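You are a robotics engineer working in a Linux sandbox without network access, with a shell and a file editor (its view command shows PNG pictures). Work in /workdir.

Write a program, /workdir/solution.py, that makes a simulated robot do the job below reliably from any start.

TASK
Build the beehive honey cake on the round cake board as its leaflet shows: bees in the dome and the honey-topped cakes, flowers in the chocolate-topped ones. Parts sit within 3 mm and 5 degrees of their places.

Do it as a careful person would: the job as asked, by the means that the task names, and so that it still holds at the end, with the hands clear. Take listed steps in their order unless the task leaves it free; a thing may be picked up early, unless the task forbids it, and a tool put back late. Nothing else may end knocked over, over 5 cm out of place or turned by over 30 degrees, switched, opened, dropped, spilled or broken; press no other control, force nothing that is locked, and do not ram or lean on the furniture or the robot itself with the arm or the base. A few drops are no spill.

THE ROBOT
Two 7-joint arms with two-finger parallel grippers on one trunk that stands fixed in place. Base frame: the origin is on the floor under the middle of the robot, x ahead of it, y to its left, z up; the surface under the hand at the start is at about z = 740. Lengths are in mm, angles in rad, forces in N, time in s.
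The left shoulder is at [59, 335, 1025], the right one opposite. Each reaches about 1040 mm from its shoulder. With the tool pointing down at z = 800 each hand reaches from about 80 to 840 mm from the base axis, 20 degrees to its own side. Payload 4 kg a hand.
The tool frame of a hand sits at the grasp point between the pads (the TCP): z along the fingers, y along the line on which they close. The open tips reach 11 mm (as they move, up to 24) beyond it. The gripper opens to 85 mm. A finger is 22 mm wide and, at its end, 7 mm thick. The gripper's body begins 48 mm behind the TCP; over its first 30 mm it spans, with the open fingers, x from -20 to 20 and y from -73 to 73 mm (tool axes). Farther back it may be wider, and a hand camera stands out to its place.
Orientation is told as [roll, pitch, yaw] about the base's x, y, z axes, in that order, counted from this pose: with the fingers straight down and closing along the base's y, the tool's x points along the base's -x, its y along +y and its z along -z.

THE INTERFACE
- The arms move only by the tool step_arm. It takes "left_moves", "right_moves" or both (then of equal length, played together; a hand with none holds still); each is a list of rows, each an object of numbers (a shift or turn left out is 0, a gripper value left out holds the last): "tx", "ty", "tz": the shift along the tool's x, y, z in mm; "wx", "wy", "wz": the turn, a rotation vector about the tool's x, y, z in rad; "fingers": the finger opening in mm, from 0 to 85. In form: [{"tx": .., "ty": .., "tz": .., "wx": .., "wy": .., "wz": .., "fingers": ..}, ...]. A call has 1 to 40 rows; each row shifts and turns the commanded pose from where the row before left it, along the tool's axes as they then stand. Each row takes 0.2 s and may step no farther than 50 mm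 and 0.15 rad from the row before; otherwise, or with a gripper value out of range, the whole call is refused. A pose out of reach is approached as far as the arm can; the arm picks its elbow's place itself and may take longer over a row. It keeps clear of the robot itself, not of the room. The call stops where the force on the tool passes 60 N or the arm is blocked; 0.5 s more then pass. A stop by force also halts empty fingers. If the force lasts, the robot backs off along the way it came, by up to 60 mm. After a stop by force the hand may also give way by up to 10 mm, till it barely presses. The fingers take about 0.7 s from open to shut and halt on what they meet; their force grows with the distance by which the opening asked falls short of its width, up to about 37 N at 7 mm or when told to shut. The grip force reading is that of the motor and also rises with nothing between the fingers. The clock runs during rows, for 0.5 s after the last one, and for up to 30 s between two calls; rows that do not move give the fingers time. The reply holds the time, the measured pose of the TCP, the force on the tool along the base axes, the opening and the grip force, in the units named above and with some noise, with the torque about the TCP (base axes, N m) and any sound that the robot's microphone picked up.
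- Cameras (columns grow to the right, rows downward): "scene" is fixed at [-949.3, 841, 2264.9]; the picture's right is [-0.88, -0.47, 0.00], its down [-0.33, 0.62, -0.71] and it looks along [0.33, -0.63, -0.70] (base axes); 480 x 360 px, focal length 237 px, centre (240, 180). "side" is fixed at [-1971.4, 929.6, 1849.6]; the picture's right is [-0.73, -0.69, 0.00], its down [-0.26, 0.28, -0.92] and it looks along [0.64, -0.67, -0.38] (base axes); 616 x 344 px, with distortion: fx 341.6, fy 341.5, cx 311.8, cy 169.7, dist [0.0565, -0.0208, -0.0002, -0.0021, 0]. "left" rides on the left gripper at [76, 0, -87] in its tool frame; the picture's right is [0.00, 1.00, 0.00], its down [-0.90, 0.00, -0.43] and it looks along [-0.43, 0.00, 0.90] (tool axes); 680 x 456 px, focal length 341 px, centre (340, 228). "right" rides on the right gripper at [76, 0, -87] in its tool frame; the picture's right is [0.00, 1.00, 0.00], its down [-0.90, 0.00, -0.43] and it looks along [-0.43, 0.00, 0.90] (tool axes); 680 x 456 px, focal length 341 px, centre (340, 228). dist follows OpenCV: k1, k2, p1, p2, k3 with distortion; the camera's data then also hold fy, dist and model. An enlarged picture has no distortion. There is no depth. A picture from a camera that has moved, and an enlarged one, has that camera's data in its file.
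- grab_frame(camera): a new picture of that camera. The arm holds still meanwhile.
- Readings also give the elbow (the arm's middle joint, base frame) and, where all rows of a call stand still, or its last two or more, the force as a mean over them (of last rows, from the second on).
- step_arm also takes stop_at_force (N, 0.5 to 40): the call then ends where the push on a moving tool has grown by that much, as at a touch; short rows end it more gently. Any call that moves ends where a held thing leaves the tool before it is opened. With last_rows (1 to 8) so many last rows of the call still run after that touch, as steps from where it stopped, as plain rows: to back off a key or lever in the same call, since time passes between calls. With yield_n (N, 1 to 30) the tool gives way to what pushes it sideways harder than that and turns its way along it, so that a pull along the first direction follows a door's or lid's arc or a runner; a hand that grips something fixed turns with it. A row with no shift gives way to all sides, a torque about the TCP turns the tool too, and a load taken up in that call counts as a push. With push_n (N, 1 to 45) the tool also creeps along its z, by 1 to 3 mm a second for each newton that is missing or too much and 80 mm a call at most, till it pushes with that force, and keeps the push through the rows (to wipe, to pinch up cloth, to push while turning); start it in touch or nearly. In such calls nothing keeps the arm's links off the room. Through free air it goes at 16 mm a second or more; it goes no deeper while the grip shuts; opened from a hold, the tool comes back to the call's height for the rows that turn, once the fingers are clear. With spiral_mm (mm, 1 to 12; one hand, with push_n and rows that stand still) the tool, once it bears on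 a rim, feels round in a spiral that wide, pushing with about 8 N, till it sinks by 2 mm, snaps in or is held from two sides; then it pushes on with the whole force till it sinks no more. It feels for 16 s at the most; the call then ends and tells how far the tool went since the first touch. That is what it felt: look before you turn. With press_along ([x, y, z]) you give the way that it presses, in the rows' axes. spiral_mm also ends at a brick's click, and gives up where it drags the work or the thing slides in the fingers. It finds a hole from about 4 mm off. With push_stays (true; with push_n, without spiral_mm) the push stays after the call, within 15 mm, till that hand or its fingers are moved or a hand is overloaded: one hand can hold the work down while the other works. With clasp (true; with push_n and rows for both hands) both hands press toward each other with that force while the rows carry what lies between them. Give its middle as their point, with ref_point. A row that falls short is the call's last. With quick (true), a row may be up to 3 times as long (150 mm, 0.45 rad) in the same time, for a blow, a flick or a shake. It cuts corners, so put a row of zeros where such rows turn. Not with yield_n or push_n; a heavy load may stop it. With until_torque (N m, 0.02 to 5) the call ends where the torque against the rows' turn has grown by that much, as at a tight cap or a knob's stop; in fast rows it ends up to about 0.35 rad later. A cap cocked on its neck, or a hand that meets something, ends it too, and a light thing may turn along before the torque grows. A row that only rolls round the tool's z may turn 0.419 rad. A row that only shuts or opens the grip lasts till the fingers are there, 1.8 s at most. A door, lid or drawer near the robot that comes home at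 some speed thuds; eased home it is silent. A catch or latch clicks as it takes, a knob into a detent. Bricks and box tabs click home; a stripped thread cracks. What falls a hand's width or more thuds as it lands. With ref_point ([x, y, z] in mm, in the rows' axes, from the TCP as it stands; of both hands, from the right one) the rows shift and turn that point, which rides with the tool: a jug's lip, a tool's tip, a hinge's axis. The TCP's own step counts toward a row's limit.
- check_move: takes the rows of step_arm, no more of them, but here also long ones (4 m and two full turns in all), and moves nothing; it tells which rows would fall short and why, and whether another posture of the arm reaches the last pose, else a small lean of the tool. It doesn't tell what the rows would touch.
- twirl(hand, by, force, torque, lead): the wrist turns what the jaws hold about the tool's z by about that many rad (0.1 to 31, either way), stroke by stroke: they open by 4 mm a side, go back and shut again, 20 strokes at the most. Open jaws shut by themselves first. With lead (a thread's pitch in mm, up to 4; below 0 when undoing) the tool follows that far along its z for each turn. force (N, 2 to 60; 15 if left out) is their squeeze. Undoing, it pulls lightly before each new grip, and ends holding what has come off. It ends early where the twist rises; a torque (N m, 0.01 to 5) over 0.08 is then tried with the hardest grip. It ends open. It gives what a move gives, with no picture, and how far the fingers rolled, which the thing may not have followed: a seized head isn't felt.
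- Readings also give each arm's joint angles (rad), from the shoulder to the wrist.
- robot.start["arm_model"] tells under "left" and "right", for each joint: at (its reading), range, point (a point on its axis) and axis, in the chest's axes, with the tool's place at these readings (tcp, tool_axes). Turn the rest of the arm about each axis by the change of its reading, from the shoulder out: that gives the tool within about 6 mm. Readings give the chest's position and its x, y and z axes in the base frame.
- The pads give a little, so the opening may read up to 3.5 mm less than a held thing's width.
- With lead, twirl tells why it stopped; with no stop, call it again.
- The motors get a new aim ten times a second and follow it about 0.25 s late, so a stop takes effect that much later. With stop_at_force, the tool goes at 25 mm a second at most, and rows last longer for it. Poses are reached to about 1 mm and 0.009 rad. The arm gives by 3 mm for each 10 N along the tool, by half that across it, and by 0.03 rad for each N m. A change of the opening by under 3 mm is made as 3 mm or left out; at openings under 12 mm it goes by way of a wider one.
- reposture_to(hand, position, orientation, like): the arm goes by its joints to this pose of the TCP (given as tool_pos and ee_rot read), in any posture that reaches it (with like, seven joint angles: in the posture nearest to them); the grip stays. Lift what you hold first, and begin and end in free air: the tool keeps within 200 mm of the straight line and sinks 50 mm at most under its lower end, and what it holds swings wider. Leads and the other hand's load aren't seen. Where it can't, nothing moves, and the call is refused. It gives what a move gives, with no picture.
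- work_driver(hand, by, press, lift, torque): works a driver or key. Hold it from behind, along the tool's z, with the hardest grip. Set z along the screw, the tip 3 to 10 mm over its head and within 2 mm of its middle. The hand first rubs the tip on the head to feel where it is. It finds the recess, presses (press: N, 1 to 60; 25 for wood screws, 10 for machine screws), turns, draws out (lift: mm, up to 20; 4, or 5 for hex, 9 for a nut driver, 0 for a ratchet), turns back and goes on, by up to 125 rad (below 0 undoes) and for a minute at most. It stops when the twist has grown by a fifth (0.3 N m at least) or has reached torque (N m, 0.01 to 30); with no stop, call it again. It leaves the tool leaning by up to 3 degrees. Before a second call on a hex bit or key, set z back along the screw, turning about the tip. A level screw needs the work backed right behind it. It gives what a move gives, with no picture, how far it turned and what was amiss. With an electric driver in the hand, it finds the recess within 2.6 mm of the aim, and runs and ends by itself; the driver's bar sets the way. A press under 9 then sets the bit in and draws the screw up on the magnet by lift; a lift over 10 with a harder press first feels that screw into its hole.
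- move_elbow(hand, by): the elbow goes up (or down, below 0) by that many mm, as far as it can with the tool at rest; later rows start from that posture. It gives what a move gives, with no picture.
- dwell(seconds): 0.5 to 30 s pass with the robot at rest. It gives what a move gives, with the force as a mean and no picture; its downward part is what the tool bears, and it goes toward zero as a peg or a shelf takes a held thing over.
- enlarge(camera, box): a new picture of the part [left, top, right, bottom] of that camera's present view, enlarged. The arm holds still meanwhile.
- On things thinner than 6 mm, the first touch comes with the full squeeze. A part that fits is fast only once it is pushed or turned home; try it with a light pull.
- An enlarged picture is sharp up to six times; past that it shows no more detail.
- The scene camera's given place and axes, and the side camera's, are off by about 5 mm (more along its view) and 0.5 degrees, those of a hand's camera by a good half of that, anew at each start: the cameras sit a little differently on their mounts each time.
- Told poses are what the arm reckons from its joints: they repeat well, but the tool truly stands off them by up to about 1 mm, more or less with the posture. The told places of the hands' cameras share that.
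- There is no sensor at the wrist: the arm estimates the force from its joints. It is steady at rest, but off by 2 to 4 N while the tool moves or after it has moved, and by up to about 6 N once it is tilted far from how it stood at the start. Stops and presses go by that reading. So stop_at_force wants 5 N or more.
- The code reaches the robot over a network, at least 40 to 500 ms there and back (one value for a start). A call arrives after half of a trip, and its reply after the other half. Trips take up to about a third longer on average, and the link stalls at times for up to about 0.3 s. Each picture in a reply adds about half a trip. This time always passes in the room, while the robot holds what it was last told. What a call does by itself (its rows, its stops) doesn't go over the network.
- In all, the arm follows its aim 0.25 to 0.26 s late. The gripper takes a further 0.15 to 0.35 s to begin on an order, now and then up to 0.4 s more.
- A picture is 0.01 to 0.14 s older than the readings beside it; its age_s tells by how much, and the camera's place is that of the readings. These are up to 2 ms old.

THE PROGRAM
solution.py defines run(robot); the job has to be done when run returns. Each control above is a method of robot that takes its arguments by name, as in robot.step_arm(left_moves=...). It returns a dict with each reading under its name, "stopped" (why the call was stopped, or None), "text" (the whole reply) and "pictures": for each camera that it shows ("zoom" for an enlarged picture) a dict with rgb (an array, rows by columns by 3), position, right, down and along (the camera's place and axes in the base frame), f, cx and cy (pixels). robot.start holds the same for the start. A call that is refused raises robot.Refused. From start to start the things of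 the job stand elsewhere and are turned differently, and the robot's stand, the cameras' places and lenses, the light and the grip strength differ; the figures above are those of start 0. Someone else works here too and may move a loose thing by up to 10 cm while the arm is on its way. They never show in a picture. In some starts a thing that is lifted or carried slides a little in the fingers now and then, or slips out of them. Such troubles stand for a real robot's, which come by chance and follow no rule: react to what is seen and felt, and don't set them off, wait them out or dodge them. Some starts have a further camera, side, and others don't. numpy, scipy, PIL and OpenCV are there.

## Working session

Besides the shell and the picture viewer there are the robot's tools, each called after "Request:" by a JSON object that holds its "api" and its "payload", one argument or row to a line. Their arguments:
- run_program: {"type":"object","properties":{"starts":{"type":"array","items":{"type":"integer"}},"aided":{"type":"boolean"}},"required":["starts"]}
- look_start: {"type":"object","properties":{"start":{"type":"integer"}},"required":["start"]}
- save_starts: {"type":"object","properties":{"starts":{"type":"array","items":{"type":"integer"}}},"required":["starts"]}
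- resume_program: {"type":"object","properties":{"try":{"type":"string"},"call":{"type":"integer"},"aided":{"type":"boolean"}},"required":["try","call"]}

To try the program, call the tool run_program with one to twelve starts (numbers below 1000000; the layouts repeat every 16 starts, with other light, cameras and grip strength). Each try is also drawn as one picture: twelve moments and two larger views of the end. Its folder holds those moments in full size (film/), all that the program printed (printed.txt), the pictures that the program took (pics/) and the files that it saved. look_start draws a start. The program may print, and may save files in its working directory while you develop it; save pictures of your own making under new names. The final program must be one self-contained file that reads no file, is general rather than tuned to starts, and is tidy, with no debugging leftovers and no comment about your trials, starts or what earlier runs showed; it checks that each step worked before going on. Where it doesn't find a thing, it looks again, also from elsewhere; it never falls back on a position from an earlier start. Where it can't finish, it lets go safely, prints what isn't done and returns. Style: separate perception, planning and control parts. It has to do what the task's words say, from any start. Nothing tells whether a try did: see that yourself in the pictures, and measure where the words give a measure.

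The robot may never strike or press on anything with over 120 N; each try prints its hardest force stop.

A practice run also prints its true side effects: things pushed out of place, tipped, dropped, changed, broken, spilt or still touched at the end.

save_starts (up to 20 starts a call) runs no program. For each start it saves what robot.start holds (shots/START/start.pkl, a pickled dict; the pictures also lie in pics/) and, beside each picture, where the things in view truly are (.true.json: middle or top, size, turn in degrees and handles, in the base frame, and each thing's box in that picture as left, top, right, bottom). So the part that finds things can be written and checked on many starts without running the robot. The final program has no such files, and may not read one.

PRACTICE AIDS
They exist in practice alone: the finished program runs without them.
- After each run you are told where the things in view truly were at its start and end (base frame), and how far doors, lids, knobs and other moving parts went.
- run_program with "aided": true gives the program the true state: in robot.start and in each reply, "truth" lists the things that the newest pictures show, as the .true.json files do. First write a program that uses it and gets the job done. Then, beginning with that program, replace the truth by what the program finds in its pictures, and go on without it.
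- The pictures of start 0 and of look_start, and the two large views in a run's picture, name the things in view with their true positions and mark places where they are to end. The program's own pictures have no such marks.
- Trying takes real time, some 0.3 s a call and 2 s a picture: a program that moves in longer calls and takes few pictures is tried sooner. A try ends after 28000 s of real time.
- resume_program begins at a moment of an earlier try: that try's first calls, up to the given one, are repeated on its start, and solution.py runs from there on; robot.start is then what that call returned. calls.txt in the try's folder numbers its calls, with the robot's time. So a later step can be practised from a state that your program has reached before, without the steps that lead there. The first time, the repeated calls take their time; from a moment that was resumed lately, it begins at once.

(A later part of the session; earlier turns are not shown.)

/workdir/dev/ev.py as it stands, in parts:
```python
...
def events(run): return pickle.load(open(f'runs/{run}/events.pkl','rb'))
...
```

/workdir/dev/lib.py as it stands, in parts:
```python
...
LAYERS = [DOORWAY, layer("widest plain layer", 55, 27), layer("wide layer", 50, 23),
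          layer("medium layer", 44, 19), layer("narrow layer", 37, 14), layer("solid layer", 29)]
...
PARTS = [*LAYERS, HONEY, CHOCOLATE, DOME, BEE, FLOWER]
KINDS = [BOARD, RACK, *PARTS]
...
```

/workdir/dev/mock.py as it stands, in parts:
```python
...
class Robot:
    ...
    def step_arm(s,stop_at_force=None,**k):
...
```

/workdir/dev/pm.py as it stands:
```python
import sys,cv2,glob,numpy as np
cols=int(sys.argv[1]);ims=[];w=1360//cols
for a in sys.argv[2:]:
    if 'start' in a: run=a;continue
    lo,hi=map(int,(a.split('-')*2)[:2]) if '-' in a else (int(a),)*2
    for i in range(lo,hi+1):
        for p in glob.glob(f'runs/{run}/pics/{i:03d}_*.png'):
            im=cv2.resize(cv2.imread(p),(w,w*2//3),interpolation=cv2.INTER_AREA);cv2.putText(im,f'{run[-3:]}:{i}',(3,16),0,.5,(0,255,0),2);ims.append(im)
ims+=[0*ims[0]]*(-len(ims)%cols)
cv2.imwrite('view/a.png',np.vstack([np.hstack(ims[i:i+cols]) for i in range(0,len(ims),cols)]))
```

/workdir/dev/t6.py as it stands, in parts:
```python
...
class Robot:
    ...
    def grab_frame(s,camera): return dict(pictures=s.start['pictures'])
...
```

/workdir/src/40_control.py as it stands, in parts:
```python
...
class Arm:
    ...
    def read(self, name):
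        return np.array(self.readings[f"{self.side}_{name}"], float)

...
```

View /workdir/view/a.png

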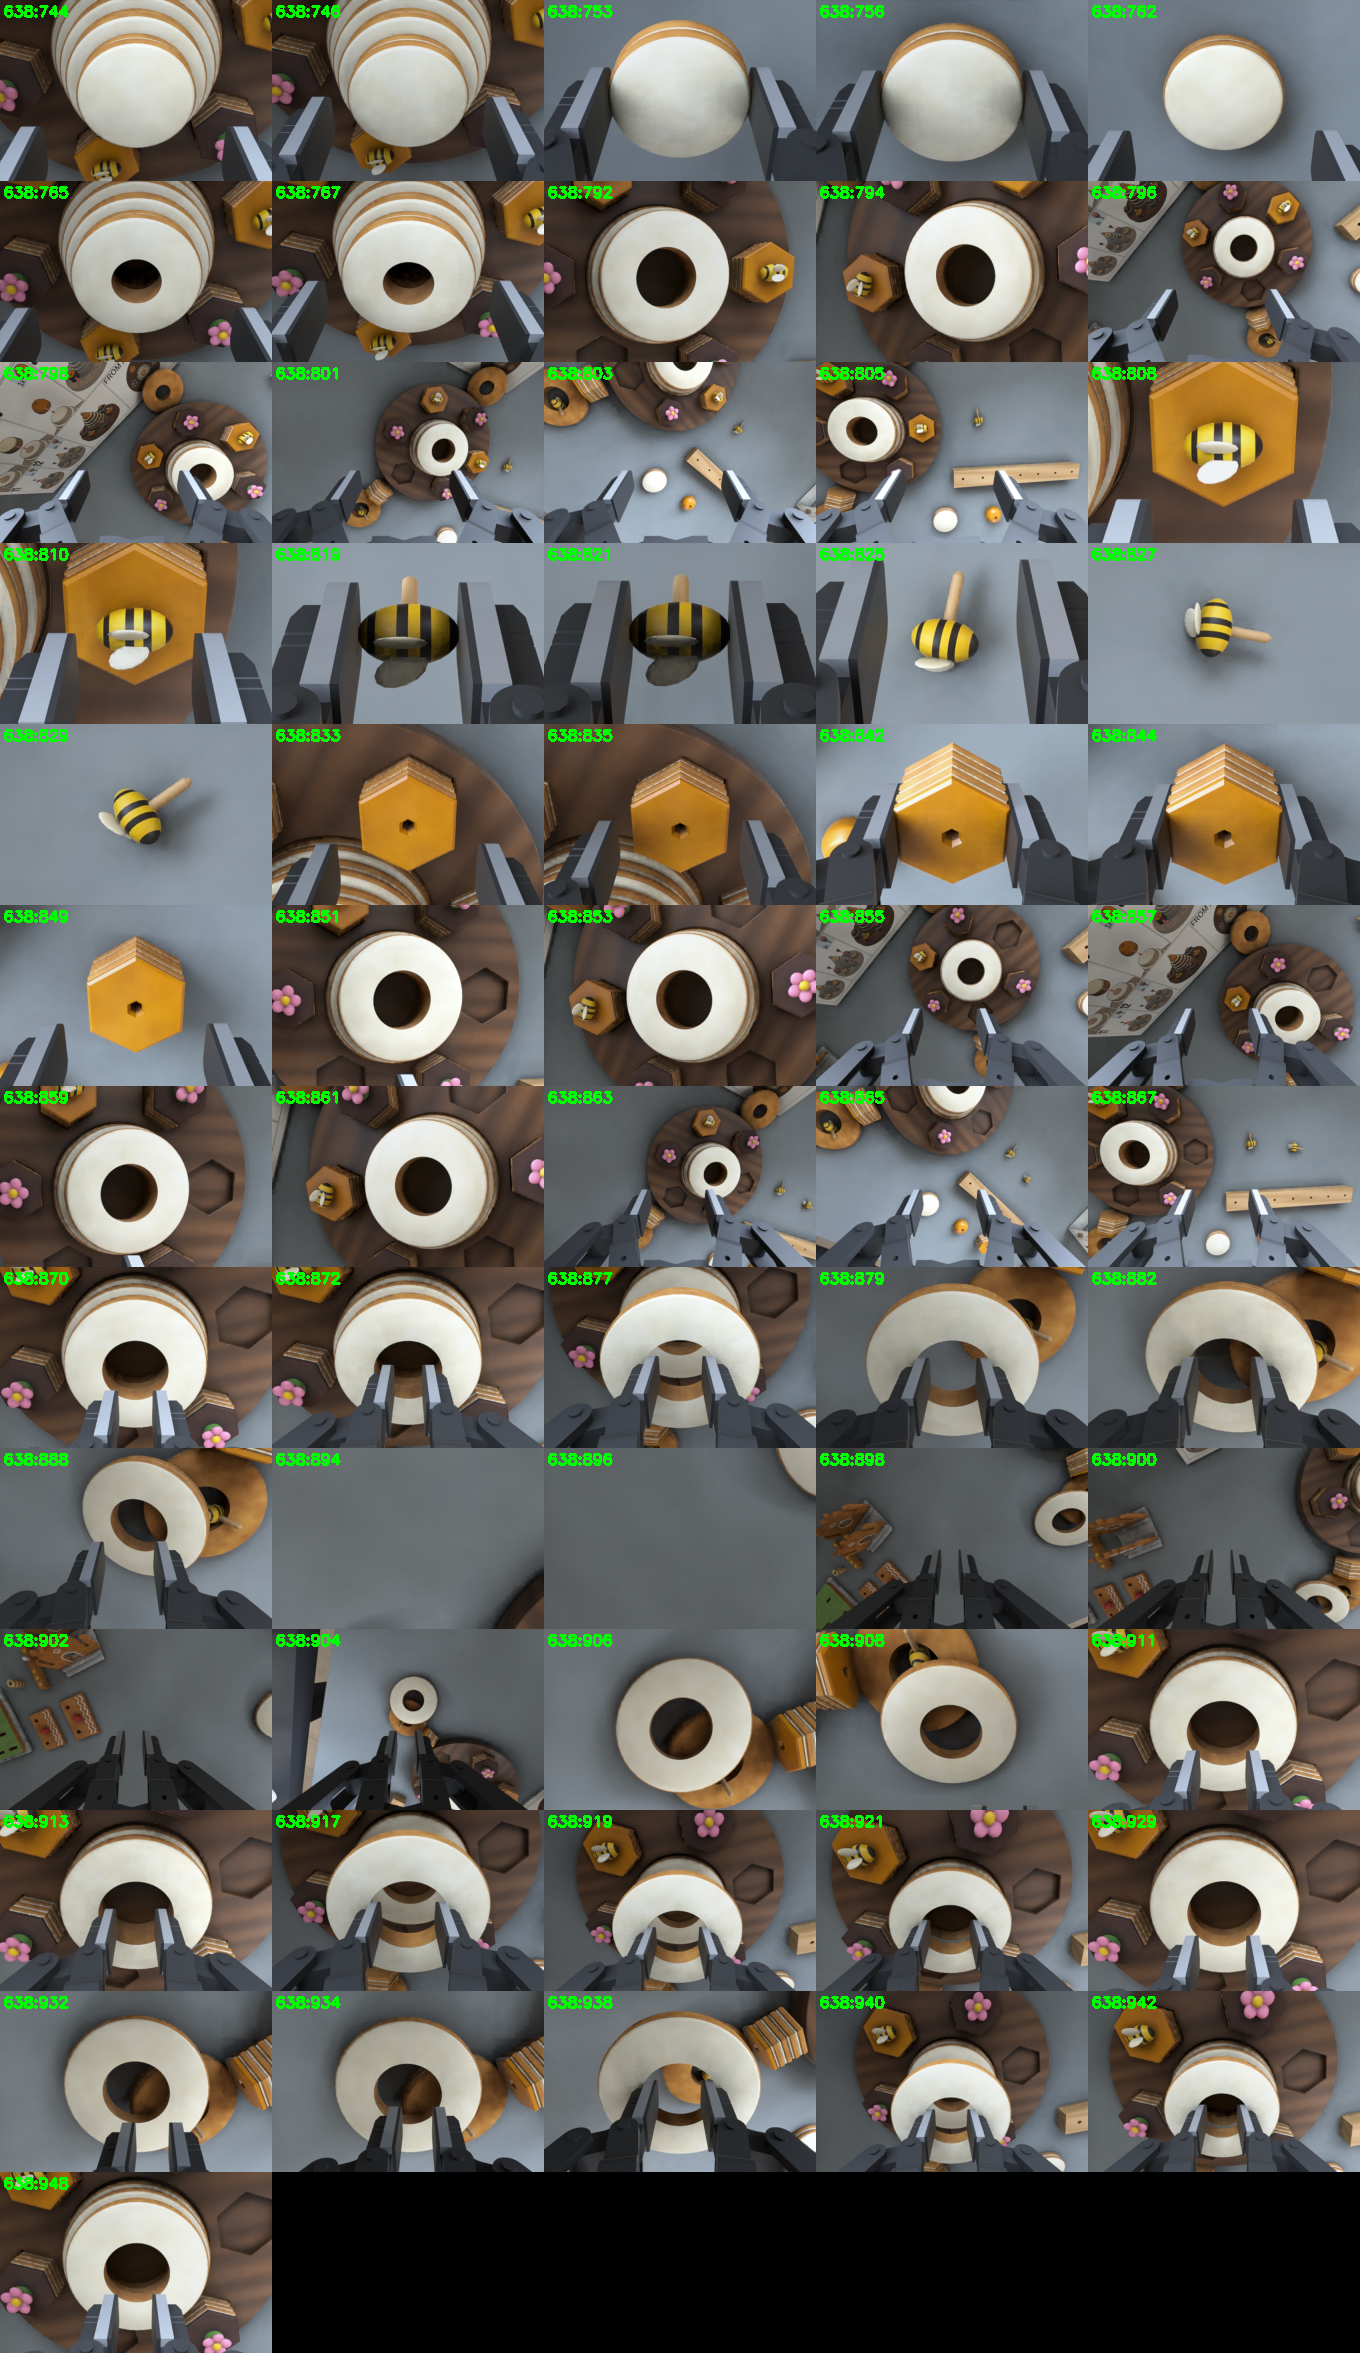

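```bash
cd /workdir && sed -n 1,22p src/40_control.py; sed -n 708,718p runs/079_start638/calls.txt; cat > solution.py <<'EOF'
import numpy as np
def show(r,tag):
    print(tag,{k[5:]:r[k] for k in r if k.startswith('left_') and 'joint' not in k and 'elbow' not in k},r['stopped'],r['text'][:300].replace('\n',' | '))
def truth(r):
    t=r.get('truth') or [];t=t['things'] if isinstance(t,dict) else t
    for x in t:
        if 'layer' in str(x): print('   ',str(x)[:230])
def run(robot):
    show(robot.start,'start')
    truth(robot.grab_frame(camera='left'))
    r=robot.step_arm(left_moves=[{'fingers':71.6+6.6},{'fingers':71.6}]);show(r,'close')
    truth(robot.grab_frame(camera='left'))
    r=robot.step_arm(left_moves=[{}]);show(r,'wait')
    truth(robot.grab_frame(camera='left'))
EOF
python3 - <<'EOF'
import re
s=open('/workdir/src/40_control.py').read()
print(re.findall('LAST_STEPS.*',s)[0])
EOF
```

```text
# ======================================================================================
# Control
# ======================================================================================

TOUCH = 7.0                  # force at which a careful move stops
LEAST_GRIP = 0.5             # grip force below which nothing is between the fingers
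SAFE_GRIP = 0.7              # grip force that holds any of the parts
SOFT_GRIP = 5.0              # grip force that a cake bears
SPREAD = 4.0                 # how far the fingers open beyond the width of a hole that they hold
LAST_STEPS = np.array([6.1, 3.05, 0])    # the fingers make no shorter ones


class Mishap(Exception):
    """Something did not go as planned; the job looks again and plans anew."""


class Lost(Mishap):
    """A thing isn't where it was believed to be, and is marked to be searched for."""

    def __init__(self, thing):
        super().__init__(f"the {thing.kind.name} isn't where it was")
        thing.lost = True
708 1104.6 s step_arm
709 1104.7 s enlarge
710 1106.3 s step_arm
711 1106.3 s enlarge
712 1108.8 s step_arm
713 1111.0 s step_arm
714 1111.8 s step_arm
715 1112.5 s step_arm
716 1113.5 s step_arm
717 1114.2 s step_arm
718 1115.8 s step_arm
LAST_STEPS = np.array([6.1, 3.05, 0])    # the fingers make no shorter ones
```

```bash
cd /workdir && sed -i 's/71.6+6.6/71.6+6.1/' solution.py
```

```text
(no output)
```

Request:
{"api": "resume_program", "payload": {
  "try": "079_start638",
  "call": 712,
  "aided": true
}}

```text
start 638: the program ran to its end; ended at 1112 s after 5 calls; force stops 0; side effects: hc layer5 is still touched; picture: runs/080_start638/film.png
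truly, at the start (base frame, mm): round cake board middle [655.0, 150.0, 753.0], turned -90.0 degrees; doorway cake layer middle [561.0, 497.0, 748.0], turned 81.0 degrees; widest plain cake layer middle [722.0, 362.0, 748.0], turned 114.0 degrees; wide cake layer middle [735.0, 500.0, 748.0], turned -90.0 degrees; medium cake layer middle [409.0, 310.0, 748.0], turned -100.0 degrees; narrow cake layer middle [753.0, -52.0, 748.0], turned -103.0 degrees; solid cake layer middle [911.0, -196.0, 748.0], turned -149.0 degrees; glazed cake dome middle [425.0, -258.0, 751.0], turned -63.0 degrees; honey-topped comb cake middle [873.0, -103.0, 756.0], turned 175.0 degrees; chocolate-topped comb cake middle [409.0, 115.0, 756.0], turned -121.0 degrees; honey-topped comb cake middle [637.0, -135.0, 756.0], turned 83.0 degrees; chocolate-topped comb cake middle [785.0, -217.0, 756.0], turned -36.0 degrees; honey-topped comb cake middle [378.0, -143.0, 756.0], turned -35.0 degrees; chocolate-topped comb cake middle [683.0, -270.0, 756.0], turned 102.0 degrees; sugar bee middle [616.0, -279.0, 747.0], turned 112.0 degrees; sugar flower middle [373.0, -67.0, 755.0], turned 88.0 degrees
truly, at the end (base frame, mm): round cake board middle [655.0, 150.0, 753.0], turned -90.0 degrees; doorway cake layer middle [655.0, 150.0, 768.0], turned -90.0 degrees; widest plain cake layer middle [655.0, 151.0, 784.0], turned 76.0 degrees; wide cake layer middle [655.0, 150.0, 800.0], turned -120.0 degrees; medium cake layer middle [654.0, 149.0, 816.0], turned -116.0 degrees; narrow cake layer middle [655.0, 150.0, 832.0], turned -43.0 degrees; solid cake layer middle [439.0, 20.0, 748.0], turned -127.0 degrees; glazed cake dome middle [439.0, -100.0, 751.0], turned -41.0 degrees; honey-topped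 comb cake middle [734.0, 196.0, 776.0], turned -30.0 degrees; chocolate-topped comb cake middle [654.0, 241.0, 776.0], turned -30.0 degrees; honey-topped comb cake middle [576.0, 195.0, 776.0], turned 90.0 degrees; chocolate-topped comb cake middle [733.0, 105.0, 776.0], turned 30.0 degrees; honey-topped comb cake middle [656.0, 60.0, 776.0], turned -30.0 degrees; chocolate-topped comb cake middle [576.0, 104.0, 776.0], turned -150.0 degrees; sugar bee middle [734.0, 196.0, 791.0], turned -89.0 degrees; sugar flower middle [575.0, 105.0, 790.0], turned 127.0 degrees
ue: [-0.13, 0.19, 0.13] | left_finger_gap: 72.0 | left_grip_force: 0.1 | left_joint angles: [0.164, 0.942, -0.295, 1.059, 0.257, 1.173, -0.18] | le
    {'name': 'doorway cake layer', 'centre': [655.0, 150.0, 768.0], 'size': [116.0, 116.0, 16.0], 'yaw': -90.0, 'tilt': 0, 'foot_top_z': [760.0, 776.0]}
    {'name': 'widest plain cake layer', 'centre': [655.0, 151.0, 784.0], 'size': [110.0, 110.0, 16.0], 'yaw': 76.0, 'tilt': 0, 'foot_top_z': [776.0, 792.0]}
    {'name': 'wide cake layer', 'centre': [655.0, 150.0, 800.0], 'size': [100.0, 100.0, 16.0], 'yaw': -120.0, 'tilt': 0, 'foot_top_z': [792.0, 808.0]}
    {'name': 'medium cake layer', 'centre': [654.0, 149.0, 816.0], 'size': [88.0, 88.0, 16.0], 'yaw': -116.0, 'tilt': 0, 'foot_top_z': [808.0, 824.0]}
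    {'name': 'narrow cake layer', 'centre': [655.0, 150.0, 832.0], 'size': [74.0, 74.0, 16.0], 'yaw': -43.0, 'tilt': 0, 'foot_top_z': [824.0, 840.0]}
    {'name': 'solid cake layer', 'centre': [439.0, 20.0, 748.0], 'size': [58.0, 58.0, 16.0], 'yaw': -127.0, 'tilt': 0, 'foot_top_z': [740.0, 756.0]}
wait {'tool_pos': [655.3, 149.8, 843.8], 'ee_rot': [0.002, 0.0, 2.88], 'wrist_force': [1.5, 1.2, 3.4], 'mean force': [1.41, 1.15, 3.44], 'torque': [-0.1, 0.18, 0.12], 'finger_gap': 72.0, 'grip_force': 0.8} None time: 1112.0 | left_tool_pos: [655.3, 149.8, 843.8] | left_ee_rot: [0.002, 0.0, 2.88] | left_wrist_force: [1.5, 1.2, 3.4] | left_mean force: [1.41, 1.15, 3.44] | left_torque: [-0.1, 0.18, 0.12] | left_finger_gap: 72.0 | left_grip_force: 0.8 | left_joint angles: [0.164, 0.942, -0.295, 1.061, 0.257, 1.171, -0.18] | lef
    {'name': 'doorway cake layer', 'centre': [655.0, 150.0, 768.0], 'size': [116.0, 116.0, 16.0], 'yaw': -90.0, 'tilt': 0, 'foot_top_z': [760.0, 776.0]}
    {'name': 'widest plain cake layer', 'centre': [655.0, 151.0, 784.0], 'size': [110.0, 110.0, 16.0], 'yaw': 76.0, 'tilt': 0, 'foot_top_z': [776.0, 792.0]}
    {'name': 'wide cake layer', 'centre': [655.0, 150.0, 800.0], 'size': [100.0, 100.0, 16.0], 'yaw': -120.0, 'tilt': 0, 'foot_top_z': [792.0, 808.0]}
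    {'name': 'medium cake layer', 'centre': [654.0, 149.0, 816.0], 'size': [88.0, 88.0, 16.0], 'yaw': -116.0, 'tilt': 0, 'foot_top_z': [808.0, 824.0]}
    {'name': 'narrow cake layer', 'centre': [655.0, 150.0, 832.0], 'size': [74.0, 74.0, 16.0], 'yaw': -43.0, 'tilt': 0, 'foot_top_z': [824.0, 840.0]}
    {'name': 'solid cake layer', 'centre': [439.0, 20.0, 748.0], 'size': [58.0, 58.0, 16.0], 'yaw': -127.0, 'tilt': 0, 'foot_top_z': [740.0, 756.0]}
```

```bash
cd /workdir && cp bak/solution_q.py solution.py; ls runs | tail -1; ls runs/080*/pics
```

```text
080_start638
770_left.json
770_left.png
772_left.json
772_left.png
774_left.json
774_left.png
```

```bash
cd /workdir; diff solution.py bak/solution_q.py && echo restored; grep -v "^    {" runs/080_start638/printed.txt | cut -c1-330; python3 dev/pm.py 2 080_start638 770-774
```

```text
restored
start {'tool_pos': [655.8, 149.4, 844.2], 'ee_rot': [0.002, 0.0, 2.878], 'wrist_force': [1.8, 0.6, 3.7], 'mean force': [1.47, 0.76, 3.59], 'torque': [0.04, 0.2, 0.11], 'finger_gap': 82.0, 'grip_force': 0.0} None time: 1108.8 | left_tool_pos: [655.8, 149.4, 844.2] | left_ee_rot: [0.002, 0.0, 2.878] | left_wrist_force: [1.8, 0.6, 
close {'tool_pos': [655.3, 149.9, 843.9], 'ee_rot': [0.002, 0.0, 2.88], 'wrist_force': [1.2, 1.1, 3.4], 'mean force': [1.38, 0.85, 3.96], 'torque': [-0.13, 0.19, 0.13], 'finger_gap': 72.0, 'grip_force': 0.1} stopped in row 2 (left hand): the held thing left the tool; the commanded pose is now the measured one time: 1111.1 | left
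wait {'tool_pos': [655.3, 149.8, 843.8], 'ee_rot': [0.002, 0.0, 2.88], 'wrist_force': [1.5, 1.2, 3.4], 'mean force': [1.41, 1.15, 3.44], 'torque': [-0.1, 0.18, 0.12], 'finger_gap': 72.0, 'grip_force': 0.8} None time: 1112.0 | left_tool_pos: [655.3, 149.8, 843.8] | left_ee_rot: [0.002, 0.0, 2.88] | left_wrist_force: [1.5, 1.2, 3.
```

View /workdir/view/a.png

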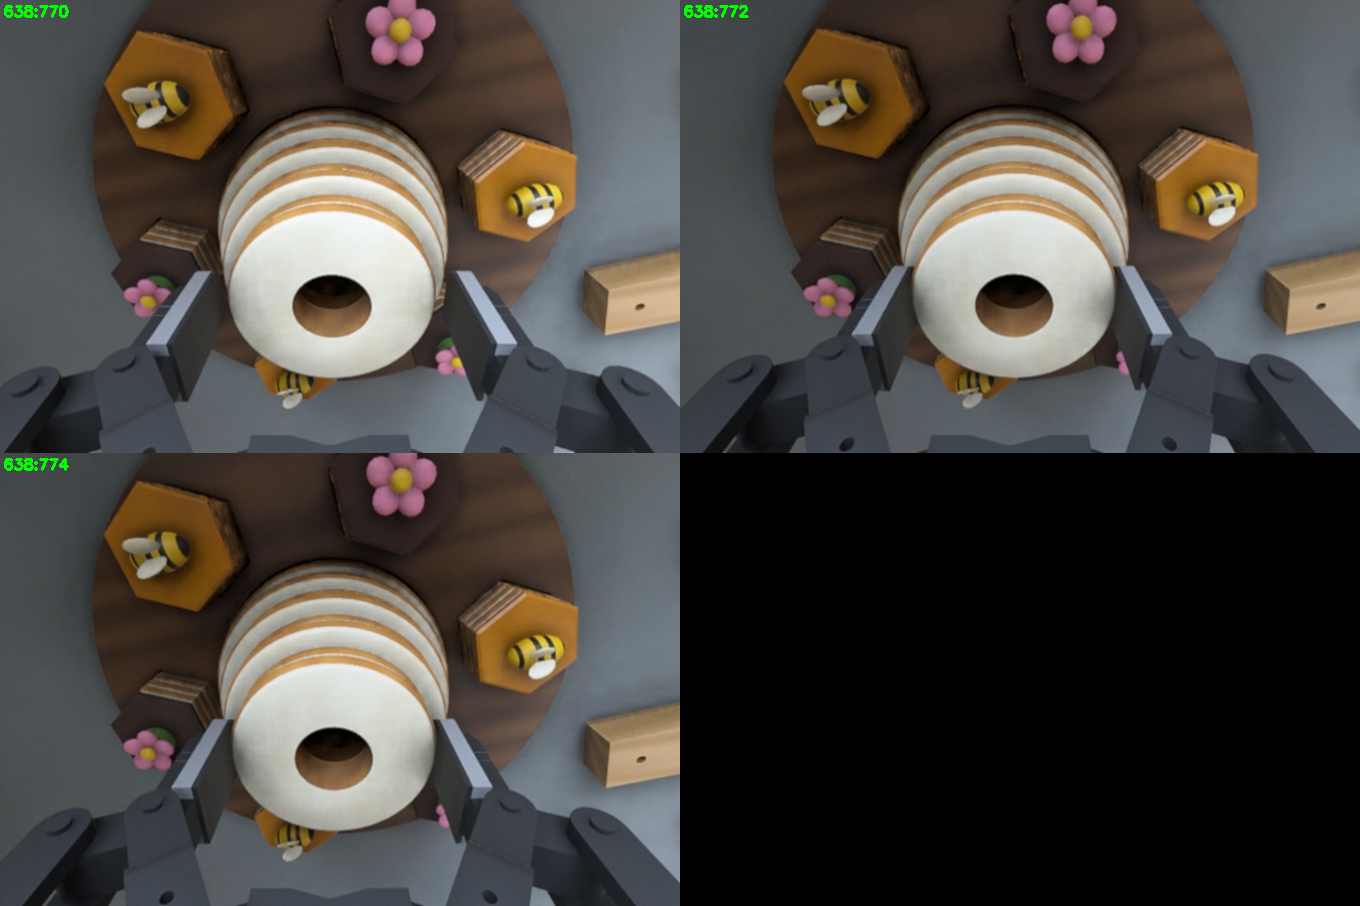

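```bash
cd /workdir && cat > solution.py <<'EOF'
import numpy as np
def show(robot,r,tag):
    t=robot.grab_frame(camera='left').get('truth') or [] if tag[0]=='*' else [];t=t['things'] if isinstance(t,dict) else t
    print(tag,'t',r['time'],r['left_tool_pos'],r['left_wrist_force'],'gap',r['left_finger_gap'],'grip',r['left_grip_force'],(r['stopped'] or '')[:60],[l for l in r['text'].split('\n') if 'sound' in l or 'hear' in l],
      [(x['name'][:6],x['centre'],x['tilt']) for x in t if x['name'][:6] in('narrow','medium')])
def run(robot):
    S=lambda *rows:robot.step_arm(left_moves=list(rows))
    show(robot,S({'fingers':71.6+6.1},{'fingers':71.6}),'close')
    show(robot,S({'fingers':71.6}),'again')
    for i in range(4): show(robot,S({}),'wait' if i<3 else '*wait')
    for i in range(2):
        show(robot,S({'fingers':71.6+6.1},{'fingers':71.6}),'close')
        for i in range(3): show(robot,S({}),'wait' if i<2 else '*wait')
EOF
```

```text
(no output)
```

Request:
{"api": "resume_program", "payload": {
  "try": "079_start638",
  "call": 712,
  "aided": true
}}

```text
start 638: the program ran to its end; ended at 1123 s after 17 calls; force stops 0; side effects: none; picture: runs/081_start638/film.png
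truly, at the start (base frame, mm): round cake board middle [655.0, 150.0, 753.0], turned -90.0 degrees; doorway cake layer middle [561.0, 497.0, 748.0], turned 81.0 degrees; widest plain cake layer middle [722.0, 362.0, 748.0], turned 114.0 degrees; wide cake layer middle [735.0, 500.0, 748.0], turned -90.0 degrees; medium cake layer middle [409.0, 310.0, 748.0], turned -100.0 degrees; narrow cake layer middle [753.0, -52.0, 748.0], turned -103.0 degrees; solid cake layer middle [911.0, -196.0, 748.0], turned -149.0 degrees; glazed cake dome middle [425.0, -258.0, 751.0], turned -63.0 degrees; honey-topped comb cake middle [873.0, -103.0, 756.0], turned 175.0 degrees; chocolate-topped comb cake middle [409.0, 115.0, 756.0], turned -121.0 degrees; honey-topped comb cake middle [637.0, -135.0, 756.0], turned 83.0 degrees; chocolate-topped comb cake middle [785.0, -217.0, 756.0], turned -36.0 degrees; honey-topped comb cake middle [378.0, -143.0, 756.0], turned -35.0 degrees; chocolate-topped comb cake middle [683.0, -270.0, 756.0], turned 102.0 degrees; sugar bee middle [616.0, -279.0, 747.0], turned 112.0 degrees; sugar flower middle [373.0, -67.0, 755.0], turned 88.0 degrees
truly, at the end (base frame, mm): round cake board middle [655.0, 150.0, 753.0], turned -90.0 degrees; doorway cake layer middle [653.0, 151.0, 768.0], turned -90.0 degrees; widest plain cake layer middle [653.0, 151.0, 784.0], turned 76.0 degrees; wide cake layer middle [653.0, 151.0, 800.0], turned -120.0 degrees; medium cake layer middle [465.0, 253.0, 748.0], turned -115.0 degrees; narrow cake layer middle [807.0, 98.0, 763.0], turned 55.0 degrees; solid cake layer middle [439.0, 20.0, 748.0], turned -127.0 degrees; glazed cake dome middle [439.0, -100.0, 751.0], turned -41.0 degrees; honey-topped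 comb cake middle [734.0, 196.0, 776.0], turned -30.0 degrees; chocolate-topped comb cake middle [654.0, 241.0, 776.0], turned -30.0 degrees; honey-topped comb cake middle [521.0, 228.0, 762.0], turned 68.0 degrees; chocolate-topped comb cake middle [733.0, 105.0, 776.0], turned 30.0 degrees; honey-topped comb cake middle [656.0, 60.0, 776.0], turned -30.0 degrees; chocolate-topped comb cake middle [576.0, 104.0, 776.0], turned -150.0 degrees; sugar bee middle [734.0, 196.0, 791.0], turned -89.0 degrees; sugar flower middle [575.0, 105.0, 790.0], turned 127.0 degrees
close t 1111.0 [655.4, 149.5, 844.0] [1.2, 0.2, 3.9] gap 72.0 grip 0.5 stopped in row 2 (left hand): the held thing left the tool;  [] []
again t 1111.8 [655.4, 149.5, 844.0] [1.5, 0.3, 3.6] gap 72.4 grip 0.8  [] []
wait t 1112.5 [655.4, 149.5, 844.0] [1.3, 0.4, 3.7] gap 72.4 grip 1.1  [] []
wait t 1113.5 [655.6, 149.5, 844.4] [1.0, -0.5, 0.7] gap 72.0 grip 0.1  [] []
wait t 1114.2 [655.3, 149.5, 843.9] [1.2, -0.2, 1.1] gap 72.0 grip 0.2  [] []
*wait t 1115.0 [655.4, 149.5, 844.0] [1.2, -0.2, 1.1] gap 72.0 grip 0.0  [] [('medium', [465.0, 253.0, 748.0], 180), ('narrow', [807.0, 98.0, 763.0], 152)]
close t 1116.7 [655.4, 149.5, 844.0] [1.2, -0.3, 0.8] gap 72.0 grip 0.1  [] []
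wait t 1117.4 [655.4, 149.5, 844.0] [1.1, -0.1, 0.9] gap 72.0 grip 0.1  [] []
wait t 1118.2 [655.4, 149.5, 844.0] [1.3, -0.2, 0.9] gap 72.0 grip 0.1  [] []
*wait t 1119.0 [655.4, 149.5, 844.0] [1.2, -0.2, 0.8] gap 72.0 grip 0.0  [] [('medium', [465.0, 253.0, 748.0], 180), ('narrow', [807.0, 98.0, 763.0], 152)]
close t 1120.8 [655.3, 149.4, 844.0] [1.0, -0.2, 0.9] gap 72.0 grip 0.1  [] []
wait t 1121.6 [655.3, 149.5, 844.0] [1.0, -0.1, 0.9] gap 72.0 grip 0.0  [] []
wait t 1122.4 [655.3, 149.4, 844.0] [1.2, -0.3, 0.8] gap 72.0 grip 0.0  [] []
*wait t 1123.1 [655.3, 149.5, 844.0] [1.2, 0.0, 0.7] gap 72.0 grip 0.2  [] [('medium', [465.0, 253.0, 748.0], 180), ('narrow', [807.0, 98.0, 763.0], 152)]
```

```bash
cd /workdir && cp bak/solution_q.py solution.py; cat runs/081*/printed.txt
```

```text
close t 1111.0 [655.4, 149.5, 844.0] [1.2, 0.2, 3.9] gap 72.0 grip 0.5 stopped in row 2 (left hand): the held thing left the tool;  [] []
again t 1111.8 [655.4, 149.5, 844.0] [1.5, 0.3, 3.6] gap 72.4 grip 0.8  [] []
wait t 1112.5 [655.4, 149.5, 844.0] [1.3, 0.4, 3.7] gap 72.4 grip 1.1  [] []
wait t 1113.5 [655.6, 149.5, 844.4] [1.0, -0.5, 0.7] gap 72.0 grip 0.1  [] []
wait t 1114.2 [655.3, 149.5, 843.9] [1.2, -0.2, 1.1] gap 72.0 grip 0.2  [] []
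*wait t 1115.0 [655.4, 149.5, 844.0] [1.2, -0.2, 1.1] gap 72.0 grip 0.0  [] [('medium', [465.0, 253.0, 748.0], 180), ('narrow', [807.0, 98.0, 763.0], 152)]
close t 1116.7 [655.4, 149.5, 844.0] [1.2, -0.3, 0.8] gap 72.0 grip 0.1  [] []
wait t 1117.4 [655.4, 149.5, 844.0] [1.1, -0.1, 0.9] gap 72.0 grip 0.1  [] []
wait t 1118.2 [655.4, 149.5, 844.0] [1.3, -0.2, 0.9] gap 72.0 grip 0.1  [] []
*wait t 1119.0 [655.4, 149.5, 844.0] [1.2, -0.2, 0.8] gap 72.0 grip 0.0  [] [('medium', [465.0, 253.0, 748.0], 180), ('narrow', [807.0, 98.0, 763.0], 152)]
close t 1120.8 [655.3, 149.4, 844.0] [1.0, -0.2, 0.9] gap 72.0 grip 0.1  [] []
wait t 1121.6 [655.3, 149.5, 844.0] [1.0, -0.1, 0.9] gap 72.0 grip 0.0  [] []
wait t 1122.4 [655.3, 149.4, 844.0] [1.2, -0.3, 0.8] gap 72.0 grip 0.0  [] []
*wait t 1123.1 [655.3, 149.5, 844.0] [1.2, 0.0, 0.7] gap 72.0 grip 0.2  [] [('medium', [465.0, 253.0, 748.0], 180), ('narrow', [807.0, 98.0, 763.0], 152)]
```

```bash
cd /workdir && export OMP_NUM_THREADS=1 && cat > dev/y12.py <<'EOF'
from dev.ev import *
from collections import Counter
C=Counter()
for d in sorted(glob.glob('runs/0[5-7]*/events.pkl')):
    run=d.split('/')[1]
    try: E=events(run)
    except Exception as e: continue
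    for e in E:
        if e['ev']=='track' and e['i'] is not None and e['fit']:
            k,p,b=e['things'][e['i']][:3];kind=KINDS[k]
            if kind.tip or kind not in PARTS or b is None: continue
            laden=any(t[2]==e['i'] for t in e['things']);dz=e['fit'][0][2,3]-p[2,3];g='layer' if kind in LAYERS else kind.name[:5]
            C[g,laden]+=1
            if abs(dz)>.01: print(run,e['pic'],kind.name,'laden' if laden else 'bare','dz %.1f q %.2f'%(dz,e['fit'][1]))
print(C)
EOF
timeout 200 python3 -m dev.y12; grep -l . runs/0[5-7]*/log.txt | wc -l; grep -h "PLAN" runs/062_start234/log.txt | head -8; grep -h INSPECT runs/0[6-7]*/log.txt | cut -c1-130 | tail -32
```

```text
Counter({('layer', False): 324, ('honey', False): 320, ('choco', False): 193, ('layer', True): 118, ('dome', False): 80, ('choco', True): 60, ('honey', True): 60, ('dome', True): 19})
25
 155 c88 PLAN doorway layer [426. 376. 740.] 0s left cost 0.9 w41.8 lean 0 az -14 cam- > goal lean 0 az 15 cam-
 190 c107 PLAN widest plain layer [695. 305. 740.] 0s left cost 0.1 w35.3 lean 0 az -0 cam- > goal lean 0 az -30 cam-
 215 c123 PLAN wide layer [828. 437. 740.] 0s left cost 1.3 w17.1 lean 20 az 15 cam^ > goal lean 20 az 30 cam^
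 241 c139 PLAN medium layer [566. 349. 740.] 0s left cost 0.0 w17.0 lean 0 az 0 cam- > goal lean 0 az -30 cam-
 266 c156 PLAN narrow layer [ 699. -207.  740.] 0s right cost 0.4 w74.0 lean 15 az 45 cam^ > goal lean 15 az 45 cam^
 299 c175 PLAN solid layer [ 792. -373.  740.] 0s right cost 0.3 w58.0 lean 15 az -0 cam^ > goal lean 15 az 45 cam^
 329 c193 PLAN dome [ 590. -203.  740.] 0s right cost 0.5 w40.0 lean 15 az 90 cam^ > goal lean 15 az 45 cam^
 357 c211 PLAN honey-topped cake [ 409. -287.  740.] 0s left cost 0.9 w44.0 lean 15 az -96 cam^ > goal lean 15 az -120 cam^
1260 c640 INSPECT 0.1/1.2 0.1/0.0 0.4/0.0 0.3/0.0 0.3/0.0 0.7/0.0 0.6/0.0 0.5/0.2 0.2/0.3 1.0/0.1 0.6/0.1 1.2/0.1 0.7/0.1 0.3/1.1 
1054 c581 INSPECT 0.5/0.8 0.4/0.0 0.2/0.0 0.1/0.0 0.4/0.0 0.3/0.0 0.5/0.0 0.4/0.2 1.0/0.4 0.8/0.2 0.7/0.1 1.2/0.1 0.5/0.8 0.3/1.8 
1019 c580 INSPECT 1.1/2.0 0.6/0.0 0.1/0.0 0.7/0.0 0.3/0.0 0.4/0.0 0.5/0.0 1.0/0.6 0.2/0.4 1.3/0.7 1.0/0.6 0.4/0.6 0.7/0.4 0.2/1.5 
1339 c678 INSPECT 0.5/0.3 0.5/0.0 0.3/0.0 0.7/0.0 0.5/0.0 0.6/0.0 1.1/0.0 0.2/0.2 1.1/0.2 0.7/0.3 1.4/0.0 0.6/0.3 0.8/0.1 0.4/0.8 
 950 c614 INSPECT 0.6/0.0 0.6/0.0 1.0/0.0 0.7/0.0 0.0/0.0 0.5/0.0 0.7/0.0 1.0/0.4 1.2/0.1 0.8/0.2 0.4/0.1 0.8/0.2 0.9/0.5 0.3/0.8 
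 966 c574 INSPECT 0.6/1.1 0.6/0.0 0.5/0.0 0.3/0.0 0.3/0.0 0.3/0.0 0.2/0.0 0.7/0.1 1.3/0.0 1.4/0.1 0.3/0.7 0.5/0.3 0.1/0.1 0.3/0.9 
1205 c607 INSPECT 0.7/0.5 0.7/0.0 0.6/0.0 0.4/0.0 0.6/0.0 0.5/0.0 0.7/0.0 0.1/0.2 0.2/0.3 0.6/0.5 0.2/0.2 0.8/0.5 0.7/0.1 0.2/1.5 
1047 c610 INSPECT 0.4/0.0 0.3/0.0 0.7/0.0 0.6/0.0 0.1/0.0 0.7/0.0 1.1/0.0 0.9/0.0 0.5/0.3 0.6/0.1 0.3/0.2 0.9/0.1 0.3/0.4 0.1/2.0 
1018 c622 INSPECT 0.2/2.3 0.2/0.0 0.4/0.0 0.7/0.0 0.6/0.0 0.2/0.0 0.8/0.0 0.8/0.5 0.7/0.0 0.6/0.7 1.6/0.1 0.9/0.1 0.2/0.3 0.5/1.5 
1154 c602 INSPECT 0.7/0.1 0.7/0.0 0.4/0.0 0.2/0.0 0.5/0.0 1.3/0.0 0.6/0.0 0.4/0.0 0.8/0.0 0.4/0.2 0.8/0.2 0.8/0.2 0.6/0.7 0.3/1.7 
3194 c1133 INSPECT 1.6/0.1 2.6/0.0 1.0/0.0 1.2/0.0 1.3/0.0 0.4/0.0 !2.7/0.0 0.4/0.0 1.1/0.3 0.5/0.1 0.2/0.5 0.3/0.7 0.6/0.7 0.1/1.
1118 c632 INSPECT 0.6/0.3 0.5/0.0 0.4/0.0 0.3/0.0 0.1/0.0 0.5/0.0 1.1/0.0 0.7/0.9 0.2/0.3 1.3/0.3 1.9/0.2 0.5/0.2 0.9/0.2 0.3/1.2 
1231 c660 INSPECT 0.6/0.7 0.6/0.0 0.6/0.0 0.4/0.0 0.4/0.0 0.5/0.0 0.3/0.0 0.4/0.6 1.1/0.5 0.5/0.2 0.5/0.1 0.9/0.5 0.1/0.0 0.2/0.8 
 986 c620 INSPECT 0.0/0.1 0.1/0.0 0.7/0.0 0.7/0.0 0.6/0.0 0.9/0.0 0.8/0.0 0.6/0.4 0.2/0.3 0.5/0.1 0.4/0.3 0.4/0.6 0.9/0.1 0.2/1.5 
1073 c621 INSPECT 0.4/0.1 0.3/0.0 0.3/0.0 0.5/0.0 0.7/0.0 0.6/0.0 0.7/0.0 0.7/0.1 0.2/0.3 0.7/0.2 0.4/0.3 0.5/0.1 0.5/0.6 0.4/0.6 
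 946 c612 INSPECT 0.4/2.2 0.4/0.0 0.1/0.0 1.1/0.0 0.3/0.0 1.4/0.0 0.7/0.0 0.5/0.3 1.1/0.2 0.8/0.1 0.7/0.3 0.5/0.2 0.1/0.3 0.1/1.3 
1041 c592 INSPECT 1.2/1.1 1.1/0.0 0.8/0.0 0.3/0.0 0.9/0.0 0.2/0.0 0.6/0.0 0.4/0.2 0.9/0.0 0.5/0.0 0.4/0.1 1.2/0.3 0.4/0.0 0.3/1.4 
1647 c369 INSPECT 0.3/0.3 0.3/0.0 0.3/0.0 0.5/0.0 0.2/0.0 0.2/0.0 0.9/0.0 0.7/1.0 0.2/0.3 1.1/0.4 1.1/0.3 0.7/0.0 1.1/0.5 0.4/1.5 
2194 c701 INSPECT !6.4/0.1 !4.7/0.0 !2.6/0.0 !10.6/0.0 !11.2/0.0 !10.3/0.0 !11.1/0.0 1.1/0.1 0.2/0.1 0.7/0.0 1.1/0.2 0.3/0.7 0.7/0
1614 c363 INSPECT 1.6/1.1 0.7/0.0 !3.4/0.0 !2.7/0.0 1.3/0.0 1.9/0.0 1.9/0.0 0.7/0.2 0.7/0.1 0.6/0.0 0.4/0.0 0.9/0.2 1.2/0.1 0.4/0.
```

```bash
cd /workdir && export OMP_NUM_THREADS=1 && python3 -m dev.sum 079; cat dev/log.py | head -70
```

```text
# development instrumentation: records pictures and prints what the job believes
import sys,traceback
NAME={'round cake board':BOARD,'doorway cake layer':DOORWAY,'widest plain cake layer':LAYERS[1],'wide cake layer':LAYERS[2],'medium cake layer':LAYERS[3],'narrow cake layer':LAYERS[4],'solid cake layer':LAYERS[5],'glazed cake dome':DOME,'honey-topped comb cake':HONEY,'chocolate-topped comb cake':CHOCOLATE,'sugar bee':BEE,'sugar flower':FLOWER}
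G={};EV=[];LOG=open('log.txt','w')
def say(*a): print('%4.0f c%d'%(G['r'].last['time'],G['r'].calls),*a,file=LOG,flush=True)
def mid(kind,pose):
    h=kind.shape.cloud;return apply(pose,(h.min(0)+h.max(0))/2)
def vs(kind,pose):
    T=G['r'].truth;T=T['things'] if isinstance(T,dict) else T
    c=[u for u in T or [] if NAME.get(u['name']) is kind]
    if not c: return ''
    u=min(c,key=lambda u:norm(u['centre']-mid(kind,pose)));return 'ERR %s true yaw %s tilt %s foot %s'%((mid(kind,pose)-u['centre']).round(1),u['yaw'],u['tilt'],u['foot_top_z'][0])
def desc(T): return 'lean %.0f az %.0f cam%s'%(np.degrees(np.arccos(-T[2,2].round(6))),np.degrees(np.arctan2(T[1,2],T[0,2])) if T[2,2]>-.999 else np.degrees(np.arctan2(T[1,0],T[0,0])),'^' if T[2,0]>.05 else 'v' if T[2,0]<-.05 else '-')
def dump(things): return [(KINDS.index(t.kind),t.pose,things.index(t.base) if t.base in things else None,t.studied,t.lost) for t in things]
def after(owner,name,fn):
    old=owner[name] if isinstance(owner,dict) else getattr(owner,name)
    def new(*a,**k):
        t0=time.process_time();r=old(*a,**k);G['dt']=time.process_time()-t0;fn(r,*a,**k);return r
    if isinstance(owner,dict): owner[name]=new
    else: setattr(owner,name,new)
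def _track(r,view,thing,things,earlier=()):
    EV.append(dict(ev='track',pic=view.i,things=dump(things),i=things.index(thing) if thing in things else None,earlier=[v.i for v in earlier],fit=r and tuple(r)))
    say('  p%d'%view.i,thing.kind.name[:9],'NONE' if r is None else fs(r)+' d %s '%(r.pose[:3,3]-thing.position).round(1),vs(thing.kind,thing.pose if r is None else r.pose))
def _held(r,view,kind,held,*a,**k):
    EV.append(dict(ev='held',pic=view.i,kind=KINDS.index(kind),held=held,fit=r and r.pose));q=r and 'q %.2f'%r.quality;r=r and r.pose
    say('  p%d'%view.i,'held',q,'NONE' if r is None else 'd %s turn %s'%((r[:3,3]-held[:3,3]).round(1),np.degrees(spin_vector(r@inv(held))).round(1)),vs(kind,view.tool@(held if r is None else r)))
def _plan(st,world,arms,part,goals,grip=None,*a):
    say('PLAN',part.kind.name,part.position.round(),'%.0fs'%G['dt'],st and '%s cost %.1f w%.1f %s > %s %s'%(st.arm.side,st.cost,st.grasp.width,'HELD' if grip else desc(part.pose@st.grasp.tool),'goal' if st.site in goals else 'hold' if st.site.base else 'table',desc(st.pose@st.grasp.tool)))
    if not grip: checkpoint()
def checkpoint():
    j=G['job'];T=j.world.things
    pickle.dump(dict(things=dump(T),cells=np.array(j.world.clutter.data),parts=[T.index(p.part) if p.part in T else None for p in j.places],cams={a.side:(a.camera.mount,a.camera.cast) for a in j.hands.arms},active=j.hands.active.side),open('ck%d.pkl'%G['r'].calls,'wb'))
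def _look(v,arm,*a,**k): v.i=G['r'].n-1
after(globals(),'track',_track);after(globals(),'track_held',_held);after(globals(),'plan_step',_plan);after(Arm,'look',_look)
after(globals(),'detect',lambda r,views,kinds,*a:say('detect p%d %.0fs'%(views[-1].i,G['dt']),[(t.kind.name[:9],t.position.round().tolist()) for t in r] if len(kinds)<5 else ('missing',[k.name for k in KINDS for _ in range(k.count-sum(t.kind is k for t in [*r,*a[0]]))])))
after(globals(),'fit_pads',lambda f,*a:say('cal %.2f'%f.quality))
after(Arm,'set_gap',lambda r,a,*g:say('  gap asked %.1f is %.1f force %.1f'%(g[-1],a.gap,a.read('grip_force'))))
after(Arm,'steady_grip',lambda r,a:say('  steady %.1f %.1f'%(a.gap,r)))
after(Arm,'lower_to',lambda r,a,z,*k:say('  lowered off',np.r_[a.offset(G['goal'])[:2],a.pose[2,3]-z].round(1),'F',a.read('wrist_force'),'gap %.1f grip %.1f'%(a.gap,a.read('grip_force'))))
after(Arm,'align',lambda r,a,g,p:G.update(goal=g))
after(Job,'find_doorway',lambda r,j,t:say('door yaw %.1f'%np.degrees(yaw_of(t.pose)),vs(t.kind,t.pose)))
def mis(j,p):
    if p.part not in j.world.things or not j.board: return '-'
    r=misplacement(p,j.board);return '%.1f/%.1f'%(r[0],np.degrees(r[1]))
after(Job,'is_filled',lambda r,j,p,*l:l and p.part and p.part.base and l[0] is AIMED_AT and say('CHECK',p.kind.name,mis(j,p),r))
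after(Job,'inspect',lambda r,j:say('INSPECT',*[mis(j,p)+'' if j.is_filled(p) else '!'+mis(j,p) for p in j.places]))
after(Job,'fill',lambda r,j,p:say('FILL',j.places.index(p),p.kind.name,r))
after(globals(),'examine',lambda f,V,t,*a:say('STUDY p%d %.0fs'%(V[0].i,G['dt']),t.kind.name[:9],t.position.round(),'NONE' if not f else fs(f),vs(t.kind,f.pose if f else t.pose)))
after(Hands,'lay_down',lambda r,h:say('LAID DOWN'))
after(Mishap,'__init__',lambda r,s,*a:say('MISHAP',*a))
def _job(r,j,robot):
    G['job']=j;S=globals().get('STATE')
    if S:
        S=pickle.loads(S);T=j.world.things=[Thing(KINDS[k],p,None,*s[:2]) for k,p,b,*s in S['things']];j.world.set_clutter(S['cells'][np.unique(S['cells'][:,:2],axis=0,return_index=True)[1]])
        for t,(k,p,b,*s) in zip(T,S['things']): t.base=None if b is None else T[b]
        for p,i in zip(j.places,S['parts']): p.part=None if i is None else T[i]
        for a in j.hands.arms:
            a.camera.mount,a.camera.cast=S['cams'][a.side]
            if a.side==S['active']: j.hands.active=a
        j.wake=lambda:None
after(Job,'__init__',_job)
_run=run
def run(robot):
    G['r']=Recorder(robot)
    try: _run(G['r'])
    except Exception: traceback.print_exc(file=LOG);print(traceback.format_exc()[-400:])
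    finally:
        pickle.dump(EV,open('events.pkl','wb'));pickle.dump({a.side:a.camera.mount for a in G['job'].hands.arms},open('mounts.pkl','wb'));checkpoint();say('END cpu %.0f'%time.process_time())
```

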